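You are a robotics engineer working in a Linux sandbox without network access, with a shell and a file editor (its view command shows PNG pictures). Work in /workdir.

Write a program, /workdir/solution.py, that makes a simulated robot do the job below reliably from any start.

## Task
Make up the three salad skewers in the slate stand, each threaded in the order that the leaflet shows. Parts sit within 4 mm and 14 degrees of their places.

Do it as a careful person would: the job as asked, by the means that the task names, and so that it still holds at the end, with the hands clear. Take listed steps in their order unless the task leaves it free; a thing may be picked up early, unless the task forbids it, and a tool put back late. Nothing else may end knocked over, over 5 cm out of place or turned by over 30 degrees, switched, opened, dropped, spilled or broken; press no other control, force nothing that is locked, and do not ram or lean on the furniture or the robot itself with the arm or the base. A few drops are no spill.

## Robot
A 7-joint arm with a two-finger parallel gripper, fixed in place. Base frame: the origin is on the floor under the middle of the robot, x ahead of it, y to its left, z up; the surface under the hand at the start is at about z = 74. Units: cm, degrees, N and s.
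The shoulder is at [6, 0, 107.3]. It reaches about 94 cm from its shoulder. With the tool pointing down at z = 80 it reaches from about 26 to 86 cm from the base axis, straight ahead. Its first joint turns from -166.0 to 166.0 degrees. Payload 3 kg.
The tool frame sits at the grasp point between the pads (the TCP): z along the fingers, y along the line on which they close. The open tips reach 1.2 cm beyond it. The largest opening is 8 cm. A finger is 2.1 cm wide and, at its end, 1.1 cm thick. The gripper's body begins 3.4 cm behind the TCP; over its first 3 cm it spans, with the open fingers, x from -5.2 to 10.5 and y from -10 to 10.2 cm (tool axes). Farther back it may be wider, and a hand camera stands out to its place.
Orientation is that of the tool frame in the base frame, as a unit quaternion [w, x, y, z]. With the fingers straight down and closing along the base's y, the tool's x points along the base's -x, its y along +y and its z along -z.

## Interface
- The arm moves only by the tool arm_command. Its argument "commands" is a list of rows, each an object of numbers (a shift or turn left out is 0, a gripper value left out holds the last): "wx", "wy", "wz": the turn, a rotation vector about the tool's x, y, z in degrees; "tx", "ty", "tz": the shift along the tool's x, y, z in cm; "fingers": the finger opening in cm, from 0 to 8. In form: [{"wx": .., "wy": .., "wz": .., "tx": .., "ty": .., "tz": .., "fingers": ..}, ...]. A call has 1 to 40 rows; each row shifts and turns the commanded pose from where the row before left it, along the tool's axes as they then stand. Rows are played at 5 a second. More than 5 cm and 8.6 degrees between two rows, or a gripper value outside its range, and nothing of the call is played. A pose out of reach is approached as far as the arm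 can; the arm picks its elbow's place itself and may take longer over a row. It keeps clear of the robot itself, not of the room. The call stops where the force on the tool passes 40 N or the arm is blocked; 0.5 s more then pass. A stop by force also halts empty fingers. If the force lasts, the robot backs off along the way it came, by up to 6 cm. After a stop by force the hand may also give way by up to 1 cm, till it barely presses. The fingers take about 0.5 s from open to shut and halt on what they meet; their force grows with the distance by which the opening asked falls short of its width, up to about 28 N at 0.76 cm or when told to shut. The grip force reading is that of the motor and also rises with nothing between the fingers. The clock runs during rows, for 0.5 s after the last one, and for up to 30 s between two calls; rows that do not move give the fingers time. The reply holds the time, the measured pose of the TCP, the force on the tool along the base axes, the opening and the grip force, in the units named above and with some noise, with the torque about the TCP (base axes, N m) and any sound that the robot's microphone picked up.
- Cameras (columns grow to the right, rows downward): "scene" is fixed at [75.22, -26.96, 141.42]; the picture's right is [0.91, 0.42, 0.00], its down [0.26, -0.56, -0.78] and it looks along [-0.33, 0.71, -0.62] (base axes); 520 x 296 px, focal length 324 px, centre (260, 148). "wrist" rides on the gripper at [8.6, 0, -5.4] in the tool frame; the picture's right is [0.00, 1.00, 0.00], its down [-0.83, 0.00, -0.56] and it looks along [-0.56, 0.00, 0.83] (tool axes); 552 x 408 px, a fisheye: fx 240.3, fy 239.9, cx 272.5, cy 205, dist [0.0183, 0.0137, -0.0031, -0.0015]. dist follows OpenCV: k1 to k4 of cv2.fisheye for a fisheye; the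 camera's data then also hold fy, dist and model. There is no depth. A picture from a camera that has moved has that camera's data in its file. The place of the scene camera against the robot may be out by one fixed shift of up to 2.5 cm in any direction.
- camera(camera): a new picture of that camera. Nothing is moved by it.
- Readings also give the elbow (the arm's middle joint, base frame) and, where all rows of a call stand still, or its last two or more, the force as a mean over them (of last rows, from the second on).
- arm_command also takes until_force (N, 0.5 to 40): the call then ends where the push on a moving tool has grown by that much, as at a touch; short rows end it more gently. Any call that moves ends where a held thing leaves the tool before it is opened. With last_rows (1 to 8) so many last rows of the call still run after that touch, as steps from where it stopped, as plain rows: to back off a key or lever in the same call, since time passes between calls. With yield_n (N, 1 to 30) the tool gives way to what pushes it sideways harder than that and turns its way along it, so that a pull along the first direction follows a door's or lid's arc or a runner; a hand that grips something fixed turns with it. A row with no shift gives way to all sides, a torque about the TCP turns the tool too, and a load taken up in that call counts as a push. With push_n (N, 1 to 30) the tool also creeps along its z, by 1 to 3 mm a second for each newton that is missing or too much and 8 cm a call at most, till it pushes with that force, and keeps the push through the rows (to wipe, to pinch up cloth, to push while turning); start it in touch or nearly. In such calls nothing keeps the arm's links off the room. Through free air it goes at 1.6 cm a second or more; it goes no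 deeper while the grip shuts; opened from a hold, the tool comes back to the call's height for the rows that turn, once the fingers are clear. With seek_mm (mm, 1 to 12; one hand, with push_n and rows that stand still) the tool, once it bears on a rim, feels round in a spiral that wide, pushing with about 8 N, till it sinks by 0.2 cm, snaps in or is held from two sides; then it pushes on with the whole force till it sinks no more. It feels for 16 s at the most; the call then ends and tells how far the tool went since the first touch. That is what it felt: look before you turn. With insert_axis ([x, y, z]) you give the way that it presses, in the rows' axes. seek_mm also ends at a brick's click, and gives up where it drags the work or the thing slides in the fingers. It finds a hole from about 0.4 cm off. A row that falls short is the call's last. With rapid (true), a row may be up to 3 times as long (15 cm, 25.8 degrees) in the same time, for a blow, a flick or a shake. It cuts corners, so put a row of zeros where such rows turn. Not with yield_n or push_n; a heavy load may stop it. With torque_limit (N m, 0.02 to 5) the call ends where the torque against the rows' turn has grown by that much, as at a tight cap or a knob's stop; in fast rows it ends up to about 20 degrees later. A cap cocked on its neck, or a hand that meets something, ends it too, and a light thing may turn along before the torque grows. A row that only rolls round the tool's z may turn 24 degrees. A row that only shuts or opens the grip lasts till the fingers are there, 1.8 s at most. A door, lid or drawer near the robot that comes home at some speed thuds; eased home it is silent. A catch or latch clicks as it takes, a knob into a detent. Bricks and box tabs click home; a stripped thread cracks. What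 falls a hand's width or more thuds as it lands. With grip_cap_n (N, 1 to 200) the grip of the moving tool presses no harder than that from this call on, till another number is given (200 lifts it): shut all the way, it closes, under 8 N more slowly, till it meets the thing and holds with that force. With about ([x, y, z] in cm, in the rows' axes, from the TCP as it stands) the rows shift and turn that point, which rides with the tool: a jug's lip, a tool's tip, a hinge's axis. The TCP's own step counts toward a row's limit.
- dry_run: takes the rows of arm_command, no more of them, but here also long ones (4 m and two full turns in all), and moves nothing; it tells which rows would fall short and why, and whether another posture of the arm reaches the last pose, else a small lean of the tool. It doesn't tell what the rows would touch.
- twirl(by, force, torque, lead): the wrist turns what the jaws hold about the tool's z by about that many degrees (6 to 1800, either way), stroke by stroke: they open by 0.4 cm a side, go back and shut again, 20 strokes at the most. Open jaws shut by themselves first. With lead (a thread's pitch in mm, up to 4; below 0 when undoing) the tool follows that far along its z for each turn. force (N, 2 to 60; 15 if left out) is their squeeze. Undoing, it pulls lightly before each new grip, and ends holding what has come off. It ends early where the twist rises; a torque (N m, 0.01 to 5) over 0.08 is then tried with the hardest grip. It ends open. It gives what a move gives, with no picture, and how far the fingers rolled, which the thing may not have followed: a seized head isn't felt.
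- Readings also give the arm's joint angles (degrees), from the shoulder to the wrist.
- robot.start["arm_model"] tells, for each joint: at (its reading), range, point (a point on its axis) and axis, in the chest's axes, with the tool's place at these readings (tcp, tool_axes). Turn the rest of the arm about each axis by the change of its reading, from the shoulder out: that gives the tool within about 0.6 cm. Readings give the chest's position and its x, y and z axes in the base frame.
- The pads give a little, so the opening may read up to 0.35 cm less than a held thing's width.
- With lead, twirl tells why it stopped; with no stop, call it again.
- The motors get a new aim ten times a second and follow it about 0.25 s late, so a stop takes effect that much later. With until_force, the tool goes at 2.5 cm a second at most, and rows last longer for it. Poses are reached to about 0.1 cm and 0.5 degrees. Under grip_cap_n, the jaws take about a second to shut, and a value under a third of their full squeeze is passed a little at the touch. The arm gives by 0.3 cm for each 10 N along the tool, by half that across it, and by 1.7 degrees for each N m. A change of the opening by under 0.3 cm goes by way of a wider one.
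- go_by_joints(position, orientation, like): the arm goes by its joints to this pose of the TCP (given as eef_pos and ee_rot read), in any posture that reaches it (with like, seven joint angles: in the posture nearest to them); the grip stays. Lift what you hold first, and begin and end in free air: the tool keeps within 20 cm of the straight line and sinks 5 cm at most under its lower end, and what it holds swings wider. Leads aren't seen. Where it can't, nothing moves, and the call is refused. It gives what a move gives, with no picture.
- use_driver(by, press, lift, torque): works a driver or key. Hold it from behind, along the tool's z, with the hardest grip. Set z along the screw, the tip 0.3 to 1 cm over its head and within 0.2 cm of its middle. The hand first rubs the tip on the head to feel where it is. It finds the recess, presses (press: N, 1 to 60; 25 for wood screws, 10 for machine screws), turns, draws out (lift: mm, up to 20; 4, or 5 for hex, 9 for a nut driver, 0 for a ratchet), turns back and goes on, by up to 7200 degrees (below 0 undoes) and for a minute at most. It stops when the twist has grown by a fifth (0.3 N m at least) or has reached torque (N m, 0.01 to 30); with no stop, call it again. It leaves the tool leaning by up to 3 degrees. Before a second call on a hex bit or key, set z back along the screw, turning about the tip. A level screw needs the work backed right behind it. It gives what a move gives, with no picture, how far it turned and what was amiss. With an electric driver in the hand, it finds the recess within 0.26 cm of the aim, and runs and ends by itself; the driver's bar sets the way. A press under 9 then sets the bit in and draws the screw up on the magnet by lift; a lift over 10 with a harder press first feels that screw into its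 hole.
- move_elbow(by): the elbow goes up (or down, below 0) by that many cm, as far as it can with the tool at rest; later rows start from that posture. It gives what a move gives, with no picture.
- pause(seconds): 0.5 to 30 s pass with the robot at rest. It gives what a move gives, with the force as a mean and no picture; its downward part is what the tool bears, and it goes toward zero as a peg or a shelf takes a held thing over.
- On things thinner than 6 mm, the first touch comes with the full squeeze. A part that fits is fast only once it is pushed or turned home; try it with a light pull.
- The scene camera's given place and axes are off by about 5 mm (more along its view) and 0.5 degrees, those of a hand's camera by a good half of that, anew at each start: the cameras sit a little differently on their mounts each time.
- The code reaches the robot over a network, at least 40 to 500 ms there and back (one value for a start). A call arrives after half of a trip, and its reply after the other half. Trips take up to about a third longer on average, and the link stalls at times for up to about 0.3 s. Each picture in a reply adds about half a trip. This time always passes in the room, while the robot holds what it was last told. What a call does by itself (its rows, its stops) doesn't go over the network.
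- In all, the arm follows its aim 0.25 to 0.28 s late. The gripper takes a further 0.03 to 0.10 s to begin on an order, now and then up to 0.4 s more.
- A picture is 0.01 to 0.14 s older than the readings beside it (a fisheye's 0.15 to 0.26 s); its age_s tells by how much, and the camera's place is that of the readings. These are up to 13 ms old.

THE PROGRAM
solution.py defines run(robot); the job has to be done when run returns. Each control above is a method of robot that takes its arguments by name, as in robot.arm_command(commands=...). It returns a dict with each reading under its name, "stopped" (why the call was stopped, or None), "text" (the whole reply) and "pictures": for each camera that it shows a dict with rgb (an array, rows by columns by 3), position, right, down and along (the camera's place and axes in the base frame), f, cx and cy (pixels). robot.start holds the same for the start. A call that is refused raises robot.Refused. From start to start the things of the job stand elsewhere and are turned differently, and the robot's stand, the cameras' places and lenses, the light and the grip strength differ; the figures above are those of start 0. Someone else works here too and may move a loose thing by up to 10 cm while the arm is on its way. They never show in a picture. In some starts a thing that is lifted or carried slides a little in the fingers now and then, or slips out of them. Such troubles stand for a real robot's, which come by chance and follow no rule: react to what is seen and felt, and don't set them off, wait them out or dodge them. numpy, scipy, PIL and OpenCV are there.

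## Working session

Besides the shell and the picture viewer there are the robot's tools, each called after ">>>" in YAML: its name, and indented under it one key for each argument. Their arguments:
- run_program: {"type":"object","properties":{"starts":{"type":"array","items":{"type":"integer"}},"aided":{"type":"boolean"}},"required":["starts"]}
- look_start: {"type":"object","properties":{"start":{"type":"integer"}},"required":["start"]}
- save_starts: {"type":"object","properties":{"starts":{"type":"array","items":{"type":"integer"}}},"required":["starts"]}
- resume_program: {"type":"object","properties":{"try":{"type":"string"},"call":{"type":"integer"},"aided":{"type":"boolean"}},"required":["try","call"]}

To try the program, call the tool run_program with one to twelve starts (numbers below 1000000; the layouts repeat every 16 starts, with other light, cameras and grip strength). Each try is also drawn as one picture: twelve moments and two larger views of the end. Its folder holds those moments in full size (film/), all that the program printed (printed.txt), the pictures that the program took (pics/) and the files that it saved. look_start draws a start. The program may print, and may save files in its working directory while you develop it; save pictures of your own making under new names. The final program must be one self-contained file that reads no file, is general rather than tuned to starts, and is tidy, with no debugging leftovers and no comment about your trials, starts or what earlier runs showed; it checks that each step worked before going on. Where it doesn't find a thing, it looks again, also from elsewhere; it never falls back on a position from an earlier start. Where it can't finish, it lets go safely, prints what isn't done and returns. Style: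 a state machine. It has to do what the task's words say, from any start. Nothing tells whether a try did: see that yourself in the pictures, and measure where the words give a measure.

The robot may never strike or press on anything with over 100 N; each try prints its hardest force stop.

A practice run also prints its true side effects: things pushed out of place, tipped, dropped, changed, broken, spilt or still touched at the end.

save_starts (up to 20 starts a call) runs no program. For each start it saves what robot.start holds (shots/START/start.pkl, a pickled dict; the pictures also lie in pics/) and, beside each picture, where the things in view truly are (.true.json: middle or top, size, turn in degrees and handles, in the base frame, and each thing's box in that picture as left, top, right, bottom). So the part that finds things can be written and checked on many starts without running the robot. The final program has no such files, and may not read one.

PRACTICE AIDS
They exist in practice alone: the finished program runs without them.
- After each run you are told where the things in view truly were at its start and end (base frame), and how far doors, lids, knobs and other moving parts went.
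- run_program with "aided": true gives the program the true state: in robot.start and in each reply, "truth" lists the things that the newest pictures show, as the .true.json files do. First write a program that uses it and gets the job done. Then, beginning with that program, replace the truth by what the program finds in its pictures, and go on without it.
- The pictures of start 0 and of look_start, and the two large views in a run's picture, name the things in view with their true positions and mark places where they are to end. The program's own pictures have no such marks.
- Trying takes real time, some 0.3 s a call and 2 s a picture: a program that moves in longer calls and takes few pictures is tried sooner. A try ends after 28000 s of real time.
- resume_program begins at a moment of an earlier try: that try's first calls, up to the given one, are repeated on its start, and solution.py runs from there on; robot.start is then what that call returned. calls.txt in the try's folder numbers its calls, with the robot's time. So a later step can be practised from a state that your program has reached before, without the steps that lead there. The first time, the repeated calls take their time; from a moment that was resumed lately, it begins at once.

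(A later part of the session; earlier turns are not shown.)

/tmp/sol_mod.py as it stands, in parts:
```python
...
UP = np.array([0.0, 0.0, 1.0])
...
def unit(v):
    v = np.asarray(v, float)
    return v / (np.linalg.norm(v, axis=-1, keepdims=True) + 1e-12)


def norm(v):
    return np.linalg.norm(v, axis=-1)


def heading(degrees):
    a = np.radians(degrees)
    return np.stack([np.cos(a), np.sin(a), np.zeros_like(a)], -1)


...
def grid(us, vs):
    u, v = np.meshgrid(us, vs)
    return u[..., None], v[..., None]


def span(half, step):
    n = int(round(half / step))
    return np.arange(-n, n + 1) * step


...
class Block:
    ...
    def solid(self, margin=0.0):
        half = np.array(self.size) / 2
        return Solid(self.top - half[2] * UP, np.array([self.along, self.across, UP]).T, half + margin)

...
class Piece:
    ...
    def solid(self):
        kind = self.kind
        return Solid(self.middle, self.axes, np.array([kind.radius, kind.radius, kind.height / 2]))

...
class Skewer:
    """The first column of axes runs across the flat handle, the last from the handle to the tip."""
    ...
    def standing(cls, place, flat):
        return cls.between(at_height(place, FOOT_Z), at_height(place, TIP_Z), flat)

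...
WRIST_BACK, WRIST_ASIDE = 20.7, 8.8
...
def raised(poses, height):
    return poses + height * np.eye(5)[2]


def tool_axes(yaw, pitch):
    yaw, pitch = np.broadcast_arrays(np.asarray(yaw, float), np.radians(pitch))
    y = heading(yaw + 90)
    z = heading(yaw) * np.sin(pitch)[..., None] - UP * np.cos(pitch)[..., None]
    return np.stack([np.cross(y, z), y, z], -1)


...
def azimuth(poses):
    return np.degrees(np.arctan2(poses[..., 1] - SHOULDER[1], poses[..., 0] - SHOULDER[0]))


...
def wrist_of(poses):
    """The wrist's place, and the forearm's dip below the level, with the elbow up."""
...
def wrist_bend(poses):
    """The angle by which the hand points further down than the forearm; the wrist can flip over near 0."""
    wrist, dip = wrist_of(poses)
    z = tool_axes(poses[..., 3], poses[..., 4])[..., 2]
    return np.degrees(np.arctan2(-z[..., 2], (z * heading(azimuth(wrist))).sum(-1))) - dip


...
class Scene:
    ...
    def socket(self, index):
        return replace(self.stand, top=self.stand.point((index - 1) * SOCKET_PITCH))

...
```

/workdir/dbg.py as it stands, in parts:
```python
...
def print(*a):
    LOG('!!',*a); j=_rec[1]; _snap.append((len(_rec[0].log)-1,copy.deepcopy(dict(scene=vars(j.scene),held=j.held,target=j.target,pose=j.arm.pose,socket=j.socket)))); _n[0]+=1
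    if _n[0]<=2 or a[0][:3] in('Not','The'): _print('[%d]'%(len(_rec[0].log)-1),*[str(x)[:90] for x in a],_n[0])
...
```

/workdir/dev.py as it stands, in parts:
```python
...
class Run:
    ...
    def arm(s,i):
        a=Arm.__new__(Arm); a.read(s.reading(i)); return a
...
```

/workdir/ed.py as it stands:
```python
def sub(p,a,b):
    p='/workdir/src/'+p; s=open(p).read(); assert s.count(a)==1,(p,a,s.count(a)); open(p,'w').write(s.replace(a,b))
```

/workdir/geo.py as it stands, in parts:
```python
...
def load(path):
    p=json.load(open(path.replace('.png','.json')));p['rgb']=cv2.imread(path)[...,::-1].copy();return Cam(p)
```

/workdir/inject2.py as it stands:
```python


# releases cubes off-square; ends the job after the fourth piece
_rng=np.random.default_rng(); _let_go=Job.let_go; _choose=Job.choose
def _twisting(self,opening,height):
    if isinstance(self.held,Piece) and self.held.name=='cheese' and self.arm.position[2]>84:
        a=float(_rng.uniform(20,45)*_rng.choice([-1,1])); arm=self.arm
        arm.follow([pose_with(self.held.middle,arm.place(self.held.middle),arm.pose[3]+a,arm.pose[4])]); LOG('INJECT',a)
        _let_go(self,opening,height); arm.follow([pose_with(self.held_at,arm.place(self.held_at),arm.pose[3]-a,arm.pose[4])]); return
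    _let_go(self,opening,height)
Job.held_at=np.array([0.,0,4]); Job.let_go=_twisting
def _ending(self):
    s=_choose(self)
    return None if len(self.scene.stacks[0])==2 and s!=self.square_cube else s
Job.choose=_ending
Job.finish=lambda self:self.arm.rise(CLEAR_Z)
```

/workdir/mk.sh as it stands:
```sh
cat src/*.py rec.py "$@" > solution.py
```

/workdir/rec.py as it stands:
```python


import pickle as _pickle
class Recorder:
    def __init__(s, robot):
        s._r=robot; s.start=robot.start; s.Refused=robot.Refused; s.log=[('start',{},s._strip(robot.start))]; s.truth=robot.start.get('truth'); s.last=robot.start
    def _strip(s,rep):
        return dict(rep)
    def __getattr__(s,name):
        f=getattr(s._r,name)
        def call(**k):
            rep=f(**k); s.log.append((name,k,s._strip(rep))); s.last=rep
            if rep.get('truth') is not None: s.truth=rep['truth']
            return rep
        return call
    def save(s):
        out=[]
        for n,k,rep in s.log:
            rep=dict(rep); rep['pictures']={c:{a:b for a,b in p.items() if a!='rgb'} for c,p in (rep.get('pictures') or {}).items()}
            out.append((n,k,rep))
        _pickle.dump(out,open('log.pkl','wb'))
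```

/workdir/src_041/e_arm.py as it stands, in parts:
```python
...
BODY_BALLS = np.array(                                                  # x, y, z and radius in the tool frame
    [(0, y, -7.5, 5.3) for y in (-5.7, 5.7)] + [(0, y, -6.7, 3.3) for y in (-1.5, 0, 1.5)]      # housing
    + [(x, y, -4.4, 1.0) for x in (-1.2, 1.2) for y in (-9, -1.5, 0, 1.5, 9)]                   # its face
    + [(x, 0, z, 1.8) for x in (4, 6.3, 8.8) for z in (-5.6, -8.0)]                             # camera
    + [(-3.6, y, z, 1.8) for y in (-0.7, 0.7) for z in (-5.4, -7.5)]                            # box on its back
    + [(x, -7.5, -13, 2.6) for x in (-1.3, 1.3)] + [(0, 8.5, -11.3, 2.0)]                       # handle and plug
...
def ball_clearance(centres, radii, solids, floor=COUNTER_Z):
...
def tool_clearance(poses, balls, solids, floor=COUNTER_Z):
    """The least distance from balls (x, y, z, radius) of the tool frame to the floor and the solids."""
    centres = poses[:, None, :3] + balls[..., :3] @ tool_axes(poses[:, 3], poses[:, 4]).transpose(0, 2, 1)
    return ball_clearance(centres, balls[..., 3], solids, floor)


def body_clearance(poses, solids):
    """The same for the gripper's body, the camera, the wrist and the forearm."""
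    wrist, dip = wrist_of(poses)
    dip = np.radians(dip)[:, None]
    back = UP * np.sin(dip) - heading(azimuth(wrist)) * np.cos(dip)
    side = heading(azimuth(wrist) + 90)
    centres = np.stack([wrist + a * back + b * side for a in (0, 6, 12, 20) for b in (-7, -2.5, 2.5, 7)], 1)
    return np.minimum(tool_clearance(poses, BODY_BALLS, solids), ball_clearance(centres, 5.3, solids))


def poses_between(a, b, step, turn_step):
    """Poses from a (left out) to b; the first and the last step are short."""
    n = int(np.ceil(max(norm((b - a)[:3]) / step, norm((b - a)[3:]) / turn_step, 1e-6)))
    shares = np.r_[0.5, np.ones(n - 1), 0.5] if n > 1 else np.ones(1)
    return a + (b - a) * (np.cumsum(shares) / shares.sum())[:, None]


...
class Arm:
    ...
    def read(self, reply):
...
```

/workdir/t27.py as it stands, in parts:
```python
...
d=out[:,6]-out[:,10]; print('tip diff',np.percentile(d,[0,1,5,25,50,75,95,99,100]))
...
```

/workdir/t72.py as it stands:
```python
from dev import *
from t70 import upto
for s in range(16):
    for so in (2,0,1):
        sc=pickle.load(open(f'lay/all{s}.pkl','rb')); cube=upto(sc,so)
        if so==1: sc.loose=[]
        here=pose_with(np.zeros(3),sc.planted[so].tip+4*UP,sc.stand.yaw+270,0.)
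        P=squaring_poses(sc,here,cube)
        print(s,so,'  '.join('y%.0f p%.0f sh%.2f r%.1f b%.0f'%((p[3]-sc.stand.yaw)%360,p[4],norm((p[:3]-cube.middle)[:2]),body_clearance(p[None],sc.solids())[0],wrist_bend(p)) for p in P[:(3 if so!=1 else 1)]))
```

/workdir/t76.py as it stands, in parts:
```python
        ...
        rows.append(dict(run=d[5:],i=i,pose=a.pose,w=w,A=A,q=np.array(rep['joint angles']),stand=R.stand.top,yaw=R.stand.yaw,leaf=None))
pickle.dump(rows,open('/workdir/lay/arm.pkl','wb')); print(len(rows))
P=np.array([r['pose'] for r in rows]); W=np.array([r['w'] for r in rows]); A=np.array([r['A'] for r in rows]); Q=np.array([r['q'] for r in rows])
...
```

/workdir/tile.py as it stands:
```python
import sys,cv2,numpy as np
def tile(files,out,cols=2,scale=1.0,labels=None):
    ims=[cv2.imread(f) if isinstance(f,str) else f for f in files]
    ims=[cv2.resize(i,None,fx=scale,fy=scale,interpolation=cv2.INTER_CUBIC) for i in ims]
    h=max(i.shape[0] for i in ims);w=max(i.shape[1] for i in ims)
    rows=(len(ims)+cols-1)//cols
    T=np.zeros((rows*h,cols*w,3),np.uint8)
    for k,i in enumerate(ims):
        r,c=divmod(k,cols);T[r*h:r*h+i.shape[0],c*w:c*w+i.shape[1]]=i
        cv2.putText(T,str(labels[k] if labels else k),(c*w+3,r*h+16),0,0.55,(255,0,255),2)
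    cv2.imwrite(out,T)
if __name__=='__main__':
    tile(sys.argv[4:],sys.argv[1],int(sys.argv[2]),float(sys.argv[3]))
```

```bash
cd /workdir; cat > t77.py <<'E'
from dev import *
rows=pickle.load(open('lay/arm.pkl','rb'))
rows=[r for r in rows if r['w'][2]<106 and wrist_bend(r['pose'])>3 and abs(r['q'][4])<100]
P=np.array([r['pose'] for r in rows]); 
def real(q):
    r=np.hypot(q[...,0],q[...,2]); d=np.stack([r-3.7,np.abs(q[...,1]-3.9)-7.6],-1); cyl=norm(np.maximum(d,0))+np.minimum(d.max(-1),0)-1.5
    for c,rad in (((0,8.5,-6),4.3),((0,7.5,-11),4.0),((0,5.5,-16),4.5),((0,1,-20),5.7),((0,0,-26),5.7)):
        cyl=np.minimum(cyl,norm(q-c)-rad)
    return cyl
def old(poses):
    wrist, dip = wrist_of(poses); dip = np.radians(dip)[:, None]
    back = UP * np.sin(dip) - heading(azimuth(wrist)) * np.cos(dip); side = heading(azimuth(wrist) + 90)
    return np.stack([wrist + a * back + b * side for a in (0, 6, 12, 20) for b in (-7, -2.5, 2.5, 7)], 1),5.3
def new(poses,gain=.85,sw=(-25,0,25),offs=(-0.5,4.5,9.5),rad=5.3):
    z = tool_axes(poses[:, 3], poses[:, 4])[..., 2]
    wrist, dip = wrist_of(poses); dip = np.radians(dip)[:, None]
    flange = poses[:, :3] - WRIST_BACK * z
    inward = unit(wrist - flange); left = np.cross(z, inward)
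    lean = np.arcsin((z * heading(azimuth(wrist) + 90)).sum(-1, keepdims=True))
    root = wrist + 24 * (UP * np.sin(dip) - heading(azimuth(wrist)) * np.cos(dip))
    out=[]
    for s in sw:
        a=gain*lean+np.radians(s); c,sn=np.cos(a),np.sin(a)
        for o in offs:
            p=flange+WRIST_ASIDE*(inward*c+left*sn)+o*(left*c-inward*sn)
            out+=[p+(root-p)*k for k in (0,.25,.5)]
    return np.stack(out,1),rad
u,v=grid(span(24,1.),span(24,1.)); G=np.concatenate([u,v,0*u],-1).reshape(-1,3)
rng=np.random.default_rng(0)
z=tool_axes(P[:,3],P[:,4])[...,2]; tilt=np.abs(P[:,4])
idx=np.r_[np.flatnonzero(tilt>12),rng.choice(np.flatnonzero(tilt<=12),500)]
REAL=[]
for i in idx:
    r=rows[i]; pts=G+[r['w'][0],r['w'][1],90]
    REAL.append(np.min([real((pts-h*UP-r['w'])@r['A']) for h in range(0,12,1)] if r['w'][2]<98 else [real((pts-r['w'])@r['A'])],0))
REAL=np.array(REAL)
def ev(name,C,rad):
    miss=over=tot=0; worst=[]
    for k,i in enumerate(idx):
        pts=G+[rows[i]['w'][0],rows[i]['w'][1],90]; d=pts[:,None]-C[k]; d[...,2]=np.minimum(d[...,2],0); m=(norm(d)-rad).min(1)
        miss+=((REAL[k]<0)&(m>0.3)).sum(); over+=((REAL[k]>0.3)&(m<0.3)).sum(); tot+=(REAL[k]<0).sum(); worst.append(((REAL[k]<0)&(m>1.5)).sum())
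    print(name,'real',tot,'missed',miss,'missed@1.5',sum(worst),'over',over)
print(len(idx)); ev('old',*old(P[idx]))
for kw in (dict(),dict(sw=(-15,15)),dict(sw=(-25,25)),dict(offs=(0,9)),dict(offs=(0,5,10)),dict(sw=(0,)),dict(gain=.7),dict(gain=1.),dict(sw=(-20,20),offs=(0,5,10)),dict(sw=(-15,15),offs=(0,5,10),rad=5.5)): ev(str(kw),*new(P[idx],**kw))
E
time python t77.py
```

```text
1201
old real 10551 missed 3277 missed@1.5 1477 over 15910
{} real 10551 missed 403 missed@1.5 141 over 14023
{'sw': (-15, 15)} real 10551 missed 871 missed@1.5 280 over 8281
{'sw': (-25, 25)} real 10551 missed 1077 missed@1.5 284 over 13170
{'offs': (0, 9)} real 10551 missed 646 missed@1.5 162 over 11483
{'offs': (0, 5, 10)} real 10551 missed 372 missed@1.5 131 over 14918
{'sw': (0,)} real 10551 missed 2529 missed@1.5 1110 over 2804
{'gain': 0.7} real 10551 missed 317 missed@1.5 91 over 16480
{'gain': 1.0} real 10551 missed 559 missed@1.5 231 over 11830
{'sw': (-20, 20), 'offs': (0, 5, 10)} real 10551 missed 839 missed@1.5 206 over 11303
{'sw': (-15, 15), 'offs': (0, 5, 10), 'rad': 5.5} real 10551 missed 697 missed@1.5 258 over 10928
real	1m2.730s
user	1m2.271s
sys	0m0.199s
```

```bash
cd /workdir; time python t61.py > /tmp/t61_old.txt; python - <<'E'
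from ed import sub
s=open('src/e_arm.py').read()
a=s.index('def body_clearance'); b=s.index('def poses_between')
s=s[:a]+'''def forearm_balls(poses):
    """Centres for the wrist and the forearm's shell on its left; both swing round the hand as the elbow drifts."""
    z = tool_axes(poses[:, 3], poses[:, 4])[..., 2]
    wrist, dip = wrist_of(poses)
    flange, dip = poses[:, :3] - WRIST_BACK * z, np.radians(dip)[:, None]
    inward = unit(wrist - flange)
    root = wrist + 24 * (UP * np.sin(dip) - heading(azimuth(wrist)) * np.cos(dip))
    lean = np.arcsin((z * heading(azimuth(wrist) + 90)).sum(-1, keepdims=True))
    centres = []
    for swing in 0.8 * lean + np.radians([-25, 0, 25])[:, None, None]:
        offset = inward * np.cos(swing) + np.cross(z, inward) * np.sin(swing)
        for left, back in itertools.product((0, 5, 10), (0, 0.25, 0.5)):
            centres.append((1 - back) * (flange + WRIST_ASIDE * offset + left * np.cross(z, offset)) + back * root)
    return np.stack(centres, 1)


def body_clearance(poses, solids):
    """The same as tool_clearance for the gripper's body, the camera, the wrist and the forearm."""
    return np.minimum(tool_clearance(poses, BODY_BALLS, solids), ball_clearance(forearm_balls(poses), 5.3, solids))


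'''+s[b:]
open('src/e_arm.py','w').write(s)
E
time python t61.py > /tmp/t61_new.txt; diff <(sed 's/ [0-9.]*s / /' /tmp/t61_old.txt) <(sed 's/ [0-9.]*s / /' /tmp/t61_new.txt) | cut -c1-200; grep -c NONE /tmp/t61_old.txt /tmp/t61_new.txt; grep -o '^[0-9]* n=[0-9]* [0-9.]*s' /tmp/t61_new.txt | tr '\n' ';'
```

```text
6c6
< 5 n=15 car r81 leaf 10.8 t0: ok ok [p20 put20 1.92] ok ok
---
> 5 n=15 car r81 leaf 10.8 t0: ok ok [p20 put20 1.71] ok ok
/tmp/t61_old.txt:0
/tmp/t61_new.txt:0
0 n=15 3.0s;1 n=15 6.2s;2 n=15 9.0s;3 n=15 3.8s;4 n=15 4.5s;5 n=15 13.2s;6 n=15 9.7s;7 n=15 11.5s;8 n=15 10.0s;9 n=15 2.9s;10 n=15 16.2s;11 n=15 9.8s;12 n=15 2.8s;13 n=15 6.9s;14 n=15 2.3s;15 n=15 5.5s;
real	3m24.346s
user	6m18.173s
sys	0m6.003s

real	4m11.029s
user	7m35.239s
sys	0m7.528s
```

```bash
cd /workdir; python t72.py | awk '$2!=1' | cut -c1-70; python - <<'E'
from dev import *
for r,i in (('043_start495',297),('039_start411',374)):
    R=Run(r); sc=Scene(); sc.stand=R.stand; p=R.arm(i).pose
    print(body_clearance(np.array([raised(p,-h) for h in (0,1,2,3)]),[Skewer.standing(sc.socket(k).top,R.stand.along).solid() for k in range(3)]))
E
```

```text
0 2 y270 p50 sh1.00 r0.8 b105  y180 p50 sh1.00 r0.7 b29  y270 p45 sh1.
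0 0 y180 p-72 sh0.00 r1.2 b112  y180 p-68 sh0.50 r1.2 b106  y180 p-62 
1 2 y180 p50 sh1.00 r0.7 b9  y270 p48 sh0.75 r0.2 b108  y180 p45 sh1.0
1 0 y90 p58 sh0.75 r1.3 b-29  y90 p52 sh1.00 r1.0 b-22  y90 p48 sh1.00
2 2 y90 p-70 sh0.50 r0.8 b126  y180 p50 sh1.00 r0.7 b15  y270 p48 sh0.
2 0 y180 p-72 sh0.00 r1.2 b116  y180 p-68 sh0.50 r1.2 b110  y270 p55 s
3 2 y270 p52 sh0.50 r0.5 b112  y180 p52 sh0.25 r0.3 b13  y270 p48 sh1.
3 0 y90 p55 sh1.00 r1.3 b-31  y90 p60 sh0.50 r1.3 b-38  y90 p50 sh1.00
4 2 y90 p-72 sh0.75 r1.2 b123  y270 p52 sh0.25 r0.3 b94  y90 p-68 sh1.
4 0 y270 p55 sh0.75 r1.0 b111  y270 p50 sh1.00 r0.8 b103  y270 p45 sh1
5 2 y270 p50 sh1.00 r0.8 b98  y180 p50 sh1.00 r0.7 b8  y270 p45 sh1.00
5 0 y180 p-62 sh0.75 r0.7 b114  y270 p48 sh1.00 r0.5 b106  y180 p-58 s
6 2 y90 p-70 sh1.00 r1.3 b119  y90 p-75 sh1.00 r1.0 b127  y270 p45 sh1
6 0 y270 p55 sh0.75 r1.0 b111  y270 p50 sh1.00 r0.8 b103  y270 p45 sh1
7 2 y270 p55 sh0.75 r1.0 b89  y270 p50 sh1.00 r0.8 b83  y270 p60 sh0.0
7 0 y270 p60 sh0.50 r1.3 b104  y180 p-70 sh0.25 r1.3 b123  y90 p-72 sh
8 2 y270 p58 sh0.00 r0.6 b105  y90 p-72 sh0.75 r1.1 b129  y270 p52 sh0
8 0 y270 p60 sh0.50 r1.3 b117  y180 p-70 sh0.25 r1.2 b104  y270 p55 sh
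9 2 y270 p52 sh1.00 r1.0 b109  y270 p58 sh0.00 r0.2 b115  y180 p50 sh1
9 0 y180 p-72 sh0.00 r1.2 b112  y180 p-68 sh0.50 r1.2 b106  y180 p-78 
10 2 y270 p55 sh0.75 r1.0 b115  y270 p50 sh1.00 r0.8 b106  y180 p58 sh
10 0 y180 p-65 sh0.50 r0.8 b113  y180 p-60 sh1.00 r0.6 b106  y90 p55 s
11 2 y180 p50 sh1.00 r0.7 b27  y180 p45 sh1.00 r0.2 b27  y90 p55 sh0.7
11 0 y90 p60 sh0.50 r1.3 b-40  y90 p55 sh1.00 r1.3 b-33  y90 p50 sh1.0
12 2 y270 p55 sh0.75 r1.0 b103  y90 p-72 sh0.50 r1.0 b129  y270 p50 sh
12 0 y180 p-72 sh0.00 r1.3 b106  y270 p60 sh0.50 r1.3 b117  y180 p-68 
13 2 y270 p55 sh0.75 r1.0 b103  y270 p50 sh1.00 r0.8 b97  y90 p-70 sh0
13 0 y180 p-72 sh0.00 r1.2 b116  y180 p-68 sh0.50 r1.2 b110  y270 p55 
14 2 y270 p55 sh0.75 r1.0 b104  y270 p50 sh1.00 r0.8 b97  y270 p60 sh0
14 0 y90 p55 sh1.00 r1.3 b-26  y90 p60 sh0.50 r1.3 b-33  y90 p50 sh1.0
15 2 y270 p55 sh0.75 r1.0 b90  y90 p-72 sh0.75 r1.1 b111  y270 p50 sh1
15 0 y180 p-72 sh0.00 r1.2 b114  y270 p60 sh0.50 r1.3 b103  y90 p-72 s
[-0.05 -0.73 -1.27 -1.61]
[ 0.07 -0.25 -0.5  -1.37]
```

```bash
cd /workdir
sh mk.sh dbg.py; cp -r src src_044; python -c "import ast;ast.parse(open('solution.py').read())"
```

```text
(no output)
```

>>> run_program:
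  starts: [500,501,502,503,504,505,506,507,508,509,510,511]

```text
start 500: the program ran to its end; ended at 1064 s after 663 calls; force stops 0; side effects: none; picture: runs/044_start500/film.png
truly, at the start (base frame, cm): steel skewer middle [-2.0, 71.3, 82.5], turned 77.0 degrees; steel skewer middle [-1.0, 75.7, 82.5], turned 77.0 degrees; steel skewer middle [0.1, 80.1, 82.5], turned 77.0 degrees; cucumber chunk middle [26.5, 54.9, 74.7], turned 20.0 degrees; cheese cube middle [24.3, 61.2, 75.0], turned -30.0 degrees; cherry tomato middle [23.9, 28.4, 75.2], turned 140.0 degrees; carrot chunk middle [45.5, 20.9, 75.8], turned 37.0 degrees; black olive middle [28.7, 60.1, 75.0], turned -140.0 degrees; carrot chunk middle [67.8, 46.2, 74.6], turned -83.0 degrees; cherry tomato middle [65.5, 28.7, 75.1], turned -127.0 degrees; cucumber chunk middle [36.1, 61.4, 74.7], turned -57.0 degrees; black olive middle [34.2, 50.4, 76.2], turned 152.0 degrees; cheese cube middle [48.7, 52.5, 75.0], turned 86.0 degrees; cheese cube middle [32.5, 20.9, 75.0], turned 2.0 degrees; black olive middle [36.3, 30.8, 76.2], turned -105.0 degrees; carrot chunk middle [33.8, 34.1, 75.8], turned 144.0 degrees
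truly, at the end (base frame, cm): steel skewer middle [8.5, 62.2, 82.5], turned -45.0 degrees; cucumber chunk middle [19.7, 50.9, 85.1], turned -67.0 degrees; cheese cube middle [14.1, 56.6, 87.1], turned 135.0 degrees; carrot chunk middle [14.1, 56.5, 79.6], turned -97.0 degrees; black olive middle [8.4, 62.1, 87.0], turned -118.0 degrees; cherry tomato middle [19.9, 51.0, 86.9], turned 144.0 degrees; cucumber chunk middle [14.2, 56.5, 83.3], turned -93.0 degrees; black olive middle [14.0, 56.6, 85.0], turned 62.0 degrees; cheese cube middle [8.5, 62.2, 81.4], turned 46.0 degrees; cheese cube middle [19.8, 50.9, 80.0], turned -45.0 degrees; carrot chunk middle [8.4, 62.2, 85.3], turned 129.0 degrees; cucumber chunk middle [8.4, 62.1, 79.7], turned -114.0 degrees; cherry tomato middle [8.4, 62.2, 83.5], turned 163.0 degrees; slate stand middle [14.1, 56.6, 75.7], turned -45.0 degrees; white garnish board middle [40.7, 36.4, 74.6], turned -45.0 degrees; skewer leaflet middle [39.4, 81.1, 87.3], turned -42.0 degrees
[192] take_piece: the fingers met something beside the carrot 1
[663] The left skewer is made up. 2
[663] The middle skewer is made up. 3
[663] The right skewer is made up. 4

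start 501: the program ran to its end; ended at 1198 s after 786 calls; force stops 0; side effects: none; picture: runs/044_start501/film.png
truly, at the start (base frame, cm): steel skewer middle [1.5, 71.5, 82.5], turned 31.0 degrees; steel skewer middle [5.3, 73.8, 82.5], turned 31.0 degrees; steel skewer middle [9.2, 76.0, 82.5], turned 31.0 degrees; cucumber chunk middle [70.6, 34.5, 74.7], turned 124.0 degrees; cheese cube middle [52.2, 20.2, 76.2], turned 103.0 degrees; cherry tomato middle [68.1, 40.4, 75.1], turned -107.0 degrees; carrot chunk middle [57.3, 27.7, 75.8], turned -88.0 degrees; black olive middle [35.5, 37.9, 76.2], turned -29.0 degrees; carrot chunk middle [45.1, 30.3, 75.8], turned 141.0 degrees; cherry tomato middle [46.1, 54.9, 76.3], turned 13.0 degrees; cucumber chunk middle [64.6, 49.5, 74.7], turned 40.0 degrees; black olive middle [42.8, 16.8, 74.9], turned 132.0 degrees; cheese cube middle [39.0, 20.6, 75.0], turned 53.0 degrees; cheese cube middle [54.4, 47.3, 76.2], turned -129.0 degrees; black olive middle [34.2, 48.1, 75.0], turned 179.0 degrees; carrot chunk middle [63.1, 57.0, 74.6], turned 165.0 degrees
truly, at the end (base frame, cm): steel skewer middle [15.6, 62.2, 82.5], turned 135.0 degrees; cucumber chunk middle [15.6, 62.2, 79.7], turned -146.0 degrees; cheese cube middle [15.5, 62.3, 81.4], turned 135.0 degrees; cherry tomato middle [26.8, 50.9, 86.9], turned -87.0 degrees; black olive middle [21.2, 56.5, 85.0], turned -107.0 degrees; carrot chunk middle [21.3, 56.5, 79.6], turned -139.0 degrees; cucumber chunk middle [21.2, 56.6, 83.3], turned 135.0 degrees; cheese cube middle [26.8, 50.9, 80.0], turned 45.0 degrees; cheese cube middle [21.3, 56.5, 87.1], turned -45.0 degrees; black olive middle [15.6, 62.3, 87.0],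 turned -114.0 degrees; carrot chunk middle [15.5, 62.1, 85.3], turned -22.0 degrees; cucumber chunk middle [26.8, 50.9, 85.1], turned 12.0 degrees; cherry tomato middle [15.5, 62.2, 83.5], turned -137.0 degrees; slate stand middle [21.2, 56.6, 75.7], turned -45.0 degrees; white garnish board middle [47.7, 36.4, 74.6], turned -45.0 degrees; skewer leaflet middle [45.5, 83.6, 87.3], turned -59.0 degrees
[19] find_stand: the stand's sockets don't show plainly 1
[786] The left skewer is made up. 2
[786] The middle skewer is made up. 3
[786] The right skewer is made up. 4

start 502: the program ran to its end; ended at 995 s after 647 calls; force stops 0; side effects: none; picture: runs/044_start502/film.png
truly, at the start (base frame, cm): steel skewer middle [2.8, 71.7, 82.5], turned 73.0 degrees; steel skewer middle [4.2, 76.0, 82.5], turned 73.0 degrees; steel skewer middle [5.5, 80.2, 82.5], turned 73.0 degrees; cucumber chunk middle [39.1, 46.1, 75.9], turned 20.0 degrees; cheese cube middle [11.1, 41.1, 75.0], turned -65.0 degrees; cherry tomato middle [28.2, 24.3, 75.1], turned 116.0 degrees; carrot chunk middle [37.7, 30.3, 75.8], turned 167.0 degrees; black olive middle [40.7, 25.1, 76.2], turned 70.0 degrees; carrot chunk middle [16.2, 44.2, 74.6], turned -158.0 degrees; cherry tomato middle [27.9, 68.9, 75.1], turned 25.0 degrees; cucumber chunk middle [57.9, 41.9, 74.7], turned 135.0 degrees; black olive middle [34.6, 57.8, 75.0], turned 109.0 degrees; cheese cube middle [34.7, 36.7, 76.2], turned 116.0 degrees; cheese cube middle [36.7, 53.0, 76.2], turned -67.0 degrees; black olive middle [39.9, 35.5, 76.2], turned -26.0 degrees; carrot chunk middle [28.0, 41.6, 75.8], turned -52.0 degrees
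truly, at the end (base frame, cm): steel skewer middle [8.5, 62.2, 82.5], turned -45.0 degrees; cucumber chunk middle [8.5, 62.1, 79.7], turned -68.0 degrees; cheese cube middle [8.5, 62.2, 81.4], turned -45.0 degrees; cherry tomato middle [19.8, 51.0, 86.9], turned 107.0 degrees; black olive middle [19.7, 50.9, 82.0], turned -78.0 degrees; carrot chunk middle [8.5, 62.2, 85.3], turned -71.0 degrees; cherry tomato middle [8.5, 62.2, 83.5], turned 16.0 degrees; cucumber chunk middle [14.0, 56.5, 83.3], turned -39.0 degrees; black olive middle [8.5, 62.2, 87.0], turned 65.0 degrees; cheese cube middle [19.9, 50.9, 80.0], turned 47.0 degrees; cheese cube middle [14.0, 56.5, 87.1], turned -135.0 degrees; black olive middle [14.1, 56.6, 85.0], turned 68.0 degrees; carrot chunk middle [14.1, 56.6, 79.6], turned -112.0 degrees; cucumber chunk middle [19.7, 50.9, 85.1], turned -15.0 degrees; cherry tomato middle [14.1, 56.6, 81.4], turned 118.0 degrees; slate stand middle [14.1, 56.6, 75.7], turned -45.0 degrees
[157] plant_skewer: the held thing touches too early 1
[647] The left skewer is made up. 2
[647] The middle skewer is made up. 3
[647] The right skewer is made up. 4

start 503: the program ran to its end; ended at 1011 s after 697 calls; force stops 0; side effects: none; picture: runs/044_start503/film.png
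truly, at the start (base frame, cm): steel skewer middle [44.9, 59.2, 82.5], turned 16.0 degrees; steel skewer middle [49.2, 60.5, 82.5], turned 16.0 degrees; steel skewer middle [53.5, 61.7, 82.5], turned 16.0 degrees; cucumber chunk middle [61.7, 8.9, 75.9], turned 167.0 degrees; cheese cube middle [54.8, 32.3, 75.0], turned 61.0 degrees; cherry tomato middle [34.8, 26.7, 75.1], turned -65.0 degrees; carrot chunk middle [43.2, -17.2, 75.8], turned 130.0 degrees; black olive middle [57.8, -11.4, 76.2], turned 32.0 degrees; carrot chunk middle [36.2, -16.5, 75.8], turned 51.0 degrees; cherry tomato middle [38.8, -6.9, 76.3], turned 18.0 degrees; cucumber chunk middle [67.2, -12.8, 74.7], turned 78.0 degrees; black olive middle [46.1, -10.9, 76.2], turned -100.0 degrees; cheese cube middle [34.2, 22.1, 75.0], turned -164.0 degrees; cheese cube middle [50.0, -7.1, 76.2], turned 115.0 degrees; black olive middle [53.5, -14.2, 76.2], turned -73.0 degrees; carrot chunk middle [57.9, 16.6, 74.6], turned -113.0 degrees
truly, at the end (base frame, cm): steel skewer middle [45.0, 43.0, 82.5], turned 90.0 degrees; cucumber chunk middle [44.9, 43.0, 79.7], turned 75.0 degrees; cheese cube middle [45.1, 35.0, 87.1], turned -90.0 degrees; cherry tomato middle [45.0, 27.0, 86.9], turned -65.0 degrees; carrot chunk middle [45.0, 35.0, 79.6], turned -7.0 degrees; cherry tomato middle [44.9, 43.0, 83.5], turned -1.0 degrees; cucumber chunk middle [44.9, 35.0, 83.3], turned -13.0 degrees; black olive middle [44.9, 43.1, 87.0], turned 111.0 degrees; cheese cube middle [45.0, 42.9, 81.4], turned 179.0 degrees; cheese cube middle [45.0, 26.9, 80.0], turned 0.0 degrees; black olive middle [44.9, 35.0, 85.0], turned -166.0 degrees; carrot chunk middle [44.9, 43.0, 85.3], turned -153.0 degrees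; cucumber chunk middle [45.0, 27.0, 85.1], turned -22.0 degrees; cherry tomato middle [44.9, 35.0, 81.4], turned 107.0 degrees; slate stand middle [45.0, 35.0, 75.7], turned -90.0 degrees; white garnish board middle [47.9, -2.8, 74.6], turned -89.0 degrees
[697] The left skewer is made up. 1
[697] The middle skewer is made up. 2
[697] The right skewer is made up. 3

start 504: the program ran to its end; ended at 1299 s after 806 calls; force stops 0; side effects: none; picture: runs/044_start504/film.png
truly, at the start (base frame, cm): steel skewer middle [10.2, 59.0, 82.5], turned 38.0 degrees; steel skewer middle [13.7, 61.8, 82.5], turned 38.0 degrees; steel skewer middle [17.2, 64.5, 82.5], turned 38.0 degrees; cucumber chunk middle [44.2, 53.0, 74.7], turned 98.0 degrees; cheese cube middle [53.2, 11.6, 76.2], turned 128.0 degrees; cherry tomato middle [38.0, 38.7, 75.3], turned -18.0 degrees; carrot chunk middle [52.4, 31.7, 75.8], turned 149.0 degrees; black olive middle [36.8, 50.6, 75.0], turned 107.0 degrees; carrot chunk middle [57.0, 20.1, 75.8], turned 154.0 degrees; cherry tomato middle [54.7, 47.2, 76.3], turned -40.0 degrees; cucumber chunk middle [78.6, 33.8, 74.7], turned -68.0 degrees; black olive middle [65.4, 12.2, 74.9], turned 43.0 degrees; cheese cube middle [35.2, 25.0, 75.0], turned 140.0 degrees; cheese cube middle [46.1, 14.3, 75.0], turned 99.0 degrees; black olive middle [67.1, 27.6, 76.2], turned 93.0 degrees; carrot chunk middle [55.4, 39.4, 75.8], turned 128.0 degrees
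truly, at the end (base frame, cm): steel skewer middle [22.7, 55.1, 82.5], turned -46.0 degrees; cucumber chunk middle [28.2, 49.4, 83.3], turned 49.0 degrees; cheese cube middle [28.2, 49.5, 87.1], turned -136.0 degrees; cherry tomato middle [34.1, 44.0, 86.9], turned 69.0 degrees; carrot chunk middle [28.3, 49.5, 79.6], turned -121.0 degrees; black olive middle [28.2, 49.5, 85.0], turned 107.0 degrees; carrot chunk middle [22.6, 55.2, 85.3], turned -115.0 degrees; cucumber chunk middle [22.6, 55.1, 79.7], turned 152.0 degrees; black olive middle [22.6, 55.1, 87.0], turned 68.0 degrees; cheese cube middle [22.7, 55.1, 81.4], turned 135.0 degrees; cheese cube middle [34.1, 43.9, 80.0], turned 135.0 degrees; cucumber chunk middle [34.0, 43.9, 85.1], turned -141.0 degrees; cherry tomato middle [22.6, 55.2, 83.5], turned 82.0 degrees; slate stand middle [28.3, 49.5, 75.7], turned -45.0 degrees; white garnish board middle [54.4, 30.1, 74.6], turned -44.0 degrees; white skewer holder middle [13.7, 61.8, 75.7], turned 38.0 degrees
[806] The left skewer is made up. 1
[806] The middle skewer is made up. 2
[806] The right skewer is made up. 3

start 505: the program ran to its end; ended at 1221 s after 690 calls; force stops 0; side effects: none; picture: runs/044_start505/film.png
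truly, at the start (base frame, cm): steel skewer middle [20.1, 72.0, 82.5], turned 40.0 degrees; steel skewer middle [23.5, 74.9, 82.5], turned 40.0 degrees; steel skewer middle [26.9, 77.8, 82.5], turned 40.0 degrees; cucumber chunk middle [51.0, 20.2, 75.9], turned 32.0 degrees; cheese cube middle [45.2, 50.8, 75.0], turned -145.0 degrees; cherry tomato middle [42.3, 60.1, 75.1], turned -59.0 degrees; carrot chunk middle [63.4, 27.9, 75.8], turned 105.0 degrees; black olive middle [54.9, 15.8, 76.2], turned 127.0 degrees; carrot chunk middle [69.8, 51.0, 74.6], turned 118.0 degrees; cherry tomato middle [57.8, 32.2, 76.3], turned 54.0 degrees; cucumber chunk middle [61.2, 17.7, 75.9], turned 87.0 degrees; black olive middle [54.9, 48.9, 76.2], turned 6.0 degrees; cheese cube middle [44.8, 22.3, 75.0], turned -112.0 degrees; cheese cube middle [80.7, 30.2, 75.0], turned 112.0 degrees; black olive middle [60.7, 46.0, 76.2], turned 171.0 degrees; carrot chunk middle [30.4, 42.1, 74.6], turned -9.0 degrees
truly, at the end (base frame, cm): steel skewer middle [26.2, 58.7, 82.5], turned -45.0 degrees; cucumber chunk middle [31.8, 53.0, 83.3], turned 122.0 degrees; cheese cube middle [26.2, 58.7, 81.4], turned -44.0 degrees; carrot chunk middle [31.8, 53.0, 79.6], turned -164.0 degrees; black olive middle [26.2, 58.6, 87.0], turned -143.0 degrees; cherry tomato middle [37.5, 47.4, 86.9], turned 146.0 degrees; cucumber chunk middle [26.2, 58.6, 79.7], turned 177.0 degrees; black olive middle [31.8, 52.9, 85.0], turned -84.0 degrees; cheese cube middle [37.6, 47.4, 80.0], turned -135.0 degrees; cheese cube middle [31.8, 53.0, 87.1], turned 134.0 degrees; carrot chunk middle [26.2, 58.6, 85.3], turned 79.0 degrees; cucumber chunk middle [37.4, 47.4, 85.1], turned -55.0 degrees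; cherry tomato middle [26.1, 58.7, 83.5], turned 20.0 degrees; slate stand middle [31.8, 53.0, 75.7], turned -45.0 degrees; white garnish board middle [58.3, 32.9, 74.6], turned -45.0 degrees; skewer leaflet middle [57.7, 78.4, 87.3], turned -39.0 degrees
[690] The left skewer is made up. 1
[690] The middle skewer is made up. 2
[690] The right skewer is made up. 3

start 506: the program ran to its end; ended at 1221 s after 741 calls; force stops 0; side effects: none; picture: runs/044_start506/film.png
truly, at the start (base frame, cm): steel skewer middle [12.6, 69.0, 82.5], turned 73.0 degrees; steel skewer middle [14.0, 73.3, 82.5], turned 73.0 degrees; steel skewer middle [15.3, 77.6, 82.5], turned 73.0 degrees; cucumber chunk middle [31.6, 65.4, 74.7], turned -131.0 degrees; cheese cube middle [33.9, 39.5, 75.0], turned -29.0 degrees; cherry tomato middle [44.9, 54.8, 75.1], turned 118.0 degrees; carrot chunk middle [54.9, 25.3, 75.8], turned -112.0 degrees; black olive middle [52.3, 54.2, 74.9], turned 33.0 degrees; carrot chunk middle [22.2, 51.1, 74.6], turned 101.0 degrees; cherry tomato middle [55.9, 48.9, 76.3], turned 121.0 degrees; cucumber chunk middle [36.3, 60.8, 74.7], turned 116.0 degrees; black olive middle [60.1, 19.3, 76.2], turned 37.0 degrees; cheese cube middle [71.4, 38.0, 76.2], turned 119.0 degrees; cheese cube middle [72.9, 33.6, 76.2], turned 162.0 degrees; black olive middle [50.4, 23.0, 76.2], turned -60.0 degrees; carrot chunk middle [38.0, 35.6, 75.8], turned -111.0 degrees
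truly, at the end (base frame, cm): steel skewer middle [22.6, 62.2, 82.5], turned 135.0 degrees; cucumber chunk middle [33.8, 50.8, 85.1], turned -40.0 degrees; cheese cube middle [33.9, 50.8, 80.0], turned -45.0 degrees; cherry tomato middle [28.3, 56.5, 81.4], turned 172.0 degrees; black olive middle [22.6, 62.2, 87.0], turned 23.0 degrees; carrot chunk middle [22.6, 62.1, 85.3], turned -168.0 degrees; cherry tomato middle [33.8, 50.8, 86.9], turned 41.0 degrees; cucumber chunk middle [28.2, 56.5, 83.3], turned -156.0 degrees; black olive middle [28.2, 56.6, 85.0], turned 127.0 degrees; cheese cube middle [28.2, 56.5, 87.1], turned -135.0 degrees; cheese cube middle [22.5, 62.2, 81.4], turned -134.0 degrees; carrot chunk middle [28.2, 56.6, 79.6], turned 159.0 degrees; cucumber chunk middle [22.5, 62.2, 79.7], turned -112.0 degrees; cherry tomato middle [22.6, 62.2, 83.5], turned -165.0 degrees; slate stand middle [28.3, 56.6, 75.7], turned -45.0 degrees; white garnish board middle [55.1, 34.3, 74.6], turned -47.0 degrees
[741] The left skewer is made up. 1
[741] The middle skewer is made up. 2
[741] The right skewer is made up. 3

start 507: the program ran to its end; ended at 994 s after 584 calls; force stops 0; side effects: none; picture: runs/044_start507/film.png
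truly, at the start (base frame, cm): steel skewer middle [11.9, 69.3, 82.5], turned 79.0 degrees; steel skewer middle [12.7, 73.7, 82.5], turned 79.0 degrees; steel skewer middle [13.6, 78.1, 82.5], turned 79.0 degrees; cucumber chunk middle [43.9, 58.3, 74.7], turned -47.0 degrees; cheese cube middle [53.7, 52.3, 76.2], turned -137.0 degrees; cherry tomato middle [68.2, 20.3, 75.2], turned -85.0 degrees; carrot chunk middle [67.7, 30.1, 75.8], turned 178.0 degrees; black olive middle [55.0, 32.1, 76.2], turned 140.0 degrees; carrot chunk middle [59.5, 16.0, 74.6], turned 33.0 degrees; cherry tomato middle [50.4, 59.6, 75.1], turned 156.0 degrees; cucumber chunk middle [62.8, 43.0, 75.9], turned -136.0 degrees; black olive middle [78.3, 44.0, 75.0], turned -132.0 degrees; cheese cube middle [51.1, 48.4, 76.2], turned 50.0 degrees; cheese cube middle [60.3, 27.1, 76.2], turned -2.0 degrees; black olive middle [75.0, 33.7, 75.0], turned -116.0 degrees; carrot chunk middle [60.2, 54.4, 75.8], turned -40.0 degrees
truly, at the end (base frame, cm): steel skewer middle [26.2, 65.7, 82.5], turned -44.0 degrees; cucumber chunk middle [37.5, 54.4, 85.1], turned -147.0 degrees; cheese cube middle [31.8, 60.1, 87.1], turned 135.0 degrees; cherry tomato middle [37.4, 54.5, 86.9], turned -67.0 degrees; carrot chunk middle [31.9, 60.1, 79.6], turned 76.0 degrees; black olive middle [26.3, 65.8, 87.0], turned 50.0 degrees; carrot chunk middle [26.2, 65.7, 85.3], turned -58.0 degrees; cherry tomato middle [26.2, 65.8, 83.5], turned 115.0 degrees; cucumber chunk middle [31.8, 60.1, 83.3], turned 134.0 degrees; black olive middle [31.9, 60.2, 85.0], turned 67.0 degrees; cheese cube middle [37.5, 54.4, 80.0], turned 46.0 degrees; cheese cube middle [26.3, 65.8, 81.4], turned -136.0 degrees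; cucumber chunk middle [26.3, 65.7, 79.7], turned 64.0 degrees; cherry tomato middle [31.9, 60.1, 81.4], turned 134.0 degrees; slate stand middle [31.8, 60.1, 75.7], turned -45.0 degrees; skewer leaflet middle [47.2, 86.7, 87.3], turned -55.0 degrees
[584] The left skewer is made up. 1
[584] The middle skewer is made up. 2
[584] The right skewer is made up. 3

start 508: the program ran to its end; ended at 946 s after 581 calls; force stops 0; side effects: none; picture: runs/044_start508/film.png
truly, at the start (base frame, cm): steel skewer middle [18.6, 69.8, 82.5], turned 53.0 degrees; steel skewer middle [21.3, 73.4, 82.5], turned 53.0 degrees; steel skewer middle [24.0, 77.0, 82.5], turned 53.0 degrees; cucumber chunk middle [50.2, 44.1, 75.9], turned 37.0 degrees; cheese cube middle [68.1, 40.7, 75.0], turned 72.0 degrees; cherry tomato middle [32.0, 27.2, 75.1], turned 124.0 degrees; carrot chunk middle [43.8, 60.0, 74.6], turned -34.0 degrees; black olive middle [45.2, 15.5, 75.0], turned -67.0 degrees; carrot chunk middle [63.9, 19.4, 75.8], turned 151.0 degrees; cherry tomato middle [56.4, 19.9, 76.3], turned 9.0 degrees; cucumber chunk middle [72.8, 26.6, 75.9], turned -75.0 degrees; black olive middle [45.6, 53.4, 75.0], turned 75.0 degrees; cheese cube middle [27.3, 41.2, 75.0], turned -105.0 degrees; cheese cube middle [64.7, 38.4, 76.2], turned 150.0 degrees; black olive middle [73.0, 34.6, 75.0], turned 158.0 degrees; carrot chunk middle [44.9, 38.7, 75.8], turned 51.0 degrees
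truly, at the end (base frame, cm): steel skewer middle [22.6, 55.1, 82.5], turned 135.0 degrees; cucumber chunk middle [22.7, 55.2, 79.7], turned -56.0 degrees; cheese cube middle [28.4, 49.6, 87.1], turned -45.0 degrees; cherry tomato middle [34.0, 43.9, 86.9], turned 94.0 degrees; black olive middle [28.3, 49.5, 85.0], turned -77.0 degrees; carrot chunk middle [22.7, 55.1, 85.3], turned 68.0 degrees; cherry tomato middle [22.6, 55.2, 83.5], turned -80.0 degrees; cucumber chunk middle [34.1, 43.8, 85.1], turned -164.0 degrees; cheese cube middle [33.9, 43.9, 80.0], turned 135.0 degrees; cheese cube middle [22.6, 55.1, 81.4], turned 135.0 degrees; black olive middle [22.7, 55.2, 87.0], turned 158.0 degrees; carrot chunk middle [28.3, 49.4, 79.6], turned -24.0 degrees; cucumber chunk middle [28.3, 49.5, 83.3], turned -112.0 degrees; slate stand middle [28.3, 49.5, 75.7], turned -45.0 degrees; white garnish board middle [54.8, 29.3, 74.6], turned -45.0 degrees; skewer leaflet middle [54.4, 72.8, 87.3], turned -38.0 degrees
[581] The left skewer is made up. 1
[581] The middle skewer is made up. 2
[581] The right skewer is made up. 3

start 509: the program ran to its end; ended at 913 s after 580 calls; force stops 0; side effects: none; picture: runs/044_start509/film.png
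truly, at the start (base frame, cm): steel skewer middle [16.5, 70.0, 82.5], turned 58.0 degrees; steel skewer middle [18.9, 73.8, 82.5], turned 58.0 degrees; steel skewer middle [21.3, 77.6, 82.5], turned 58.0 degrees; cucumber chunk middle [30.3, 36.2, 74.7], turned -151.0 degrees; cheese cube middle [43.2, 44.1, 76.2], turned -135.0 degrees; cherry tomato middle [53.9, 29.7, 76.3], turned 132.0 degrees; carrot chunk middle [26.0, 65.7, 74.6], turned 71.0 degrees; black olive middle [42.9, 55.8, 75.0], turned -59.0 degrees; carrot chunk middle [67.4, 47.9, 74.6], turned 104.0 degrees; cherry tomato middle [53.5, 21.8, 76.3], turned -160.0 degrees; cucumber chunk middle [73.2, 37.3, 74.7], turned -26.0 degrees; black olive middle [51.6, 9.2, 75.0], turned 11.0 degrees; cheese cube middle [63.5, 32.8, 76.2], turned 151.0 degrees; cheese cube middle [70.0, 43.3, 75.0], turned 111.0 degrees; black olive middle [48.0, 24.3, 76.2], turned 35.0 degrees; carrot chunk middle [41.7, 49.4, 74.6], turned 111.0 degrees
truly, at the end (base frame, cm): steel skewer middle [19.1, 58.7, 82.5], turned -45.0 degrees; cucumber chunk middle [19.2, 58.7, 79.7], turned 127.0 degrees; cheese cube middle [30.4, 47.3, 80.0], turned -44.0 degrees; cherry tomato middle [19.2, 58.7, 83.5], turned 43.0 degrees; carrot chunk middle [30.4, 47.3, 83.7], turned -140.0 degrees; black olive middle [19.2, 58.8, 87.0], turned -105.0 degrees; carrot chunk middle [19.1, 58.7, 85.3], turned -159.0 degrees; cherry tomato middle [24.7, 53.0, 81.4], turned 111.0 degrees; cucumber chunk middle [30.4, 47.3, 85.1], turned 23.0 degrees; black olive middle [24.7, 53.1, 85.0], turned -95.0 degrees; cheese cube middle [19.1, 58.7, 81.4], turned 45.0 degrees; cheese cube middle [24.8, 53.1, 87.1], turned 135.0 degrees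; black olive middle [30.5, 47.4, 82.0], turned -15.0 degrees; carrot chunk middle [24.7, 53.0, 79.6], turned -168.0 degrees; cucumber chunk middle [24.7, 53.0, 83.3], turned -113.0 degrees; cherry tomato middle [30.5, 47.4, 86.9], turned -31.0 degrees
[580] The left skewer is made up. 1
[580] The middle skewer is made up. 2
[580] The right skewer is made up. 3

start 510: the program ran to its end; ended at 1140 s after 625 calls; force stops 0; side effects: none; picture: runs/044_start510/film.png
truly, at the start (base frame, cm): steel skewer middle [48.3, 56.7, 82.5], turned 13.0 degrees; steel skewer middle [52.7, 57.7, 82.5], turned 13.0 degrees; steel skewer middle [57.1, 58.7, 82.5], turned 13.0 degrees; cucumber chunk middle [64.7, 12.9, 75.9], turned 95.0 degrees; cheese cube middle [62.0, -6.6, 76.2], turned 19.0 degrees; cherry tomato middle [41.8, 3.8, 75.1], turned -37.0 degrees; carrot chunk middle [70.8, 26.3, 74.6], turned 25.0 degrees; black olive middle [57.0, -12.8, 76.2], turned 2.0 degrees; carrot chunk middle [48.8, 9.8, 75.8], turned -2.0 degrees; cherry tomato middle [68.7, -18.0, 75.3], turned -130.0 degrees; cucumber chunk middle [79.3, -5.2, 74.7], turned 13.0 degrees; black olive middle [78.6, 5.3, 75.0], turned -25.0 degrees; cheese cube middle [69.9, 19.3, 75.0], turned 8.0 degrees; cheese cube middle [67.3, -3.0, 76.2], turned -89.0 degrees; black olive middle [44.3, 18.2, 75.0], turned -3.0 degrees; carrot chunk middle [49.2, 18.7, 75.2], turned 6.0 degrees
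truly, at the end (base frame, cm): steel skewer middle [55.0, 43.0, 82.5], turned -90.0 degrees; cucumber chunk middle [55.0, 35.0, 83.3], turned 30.0 degrees; cheese cube middle [55.0, 42.9, 81.4], turned 90.0 degrees; carrot chunk middle [55.0, 35.0, 79.6], turned -36.0 degrees; black olive middle [55.1, 43.1, 87.0], turned 93.0 degrees; cherry tomato middle [54.9, 43.1, 83.5], turned -157.0 degrees; cucumber chunk middle [55.0, 27.0, 85.1], turned 103.0 degrees; black olive middle [54.9, 34.9, 85.0], turned -24.0 degrees; cheese cube middle [55.1, 34.9, 87.1], turned -90.0 degrees; cheese cube middle [55.1, 26.9, 80.0], turned 0.0 degrees; carrot chunk middle [55.0, 43.1, 85.3], turned 23.0 degrees; cucumber chunk middle [55.0, 43.0, 79.7], turned 31.0 degrees; cherry tomato middle [55.0, 26.9, 86.9], turned 153.0 degrees; slate stand middle [55.0, 35.0, 75.7], turned -90.0 degrees; white garnish board middle [59.5, 2.0, 74.6], turned -90.0 degrees; skewer leaflet middle [89.2, 42.1, 87.3], turned -83.0 degrees
[625] The left skewer is made up. 1
[625] The middle skewer is made up. 2
[625] The right skewer is made up. 3

start 511: the program ran to its end; ended at 1253 s after 834 calls; force stops 0; side effects: none; picture: runs/044_start511/film.png
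truly, at the start (base frame, cm): steel skewer middle [0.0, 69.8, 82.5], turned 15.0 degrees; steel skewer middle [4.3, 71.0, 82.5], turned 15.0 degrees; steel skewer middle [8.7, 72.1, 82.5], turned 15.0 degrees; cucumber chunk middle [32.0, 44.6, 74.7], turned -169.0 degrees; cheese cube middle [44.1, 31.7, 76.2], turned 157.0 degrees; cherry tomato middle [58.8, 40.9, 75.1], turned 44.0 degrees; carrot chunk middle [20.6, 71.0, 74.6], turned 7.0 degrees; black olive middle [4.0, 42.9, 75.0], turned 99.0 degrees; carrot chunk middle [18.1, 35.1, 74.6], turned -76.0 degrees; cherry tomato middle [55.2, 13.5, 75.2], turned -148.0 degrees; cucumber chunk middle [51.3, 27.3, 75.9], turned -137.0 degrees; black olive middle [10.0, 40.7, 75.0], turned 2.0 degrees; cheese cube middle [62.6, 32.0, 75.0], turned 23.0 degrees; cheese cube middle [19.7, 25.7, 75.0], turned 36.0 degrees; black olive middle [33.9, 34.5, 76.2], turned -39.0 degrees; carrot chunk middle [34.8, 9.5, 74.6], turned -139.0 degrees
truly, at the end (base frame, cm): steel skewer middle [8.5, 55.2, 82.5], turned 135.0 degrees; steel skewer middle [14.1, 49.5, 82.5], turned 135.0 degrees; cucumber chunk middle [19.8, 43.9, 85.1], turned 91.0 degrees; cheese cube middle [8.4, 55.2, 81.4], turned 45.0 degrees; cherry tomato middle [19.8, 43.9, 86.9], turned -54.0 degrees; carrot chunk middle [19.8, 43.9, 83.7], turned -122.0 degrees; black olive middle [19.8, 43.9, 82.0], turned 73.0 degrees; carrot chunk middle [8.5, 55.2, 85.3], turned -156.0 degrees; cherry tomato middle [14.1, 49.5, 81.4], turned -158.0 degrees; cucumber chunk middle [14.1, 49.6, 83.3], turned 132.0 degrees; black olive middle [8.5, 55.2, 87.0], turned 2.0 degrees; cheese cube middle [14.1, 49.5, 87.1], turned -135.0 degrees; cheese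 cube middle [19.8, 43.9, 80.0], turned -135.0 degrees; black olive middle [14.2, 49.5, 85.0], turned 24.0 degrees; carrot chunk middle [14.1, 49.5, 79.6], turned -140.0 degrees; cucumber chunk middle [8.5, 55.2, 79.7], turned 135.0 degrees
[834] The left skewer is made up. 1
[834] The middle skewer is made up. 2
[834] The right skewer is made up. 3
```

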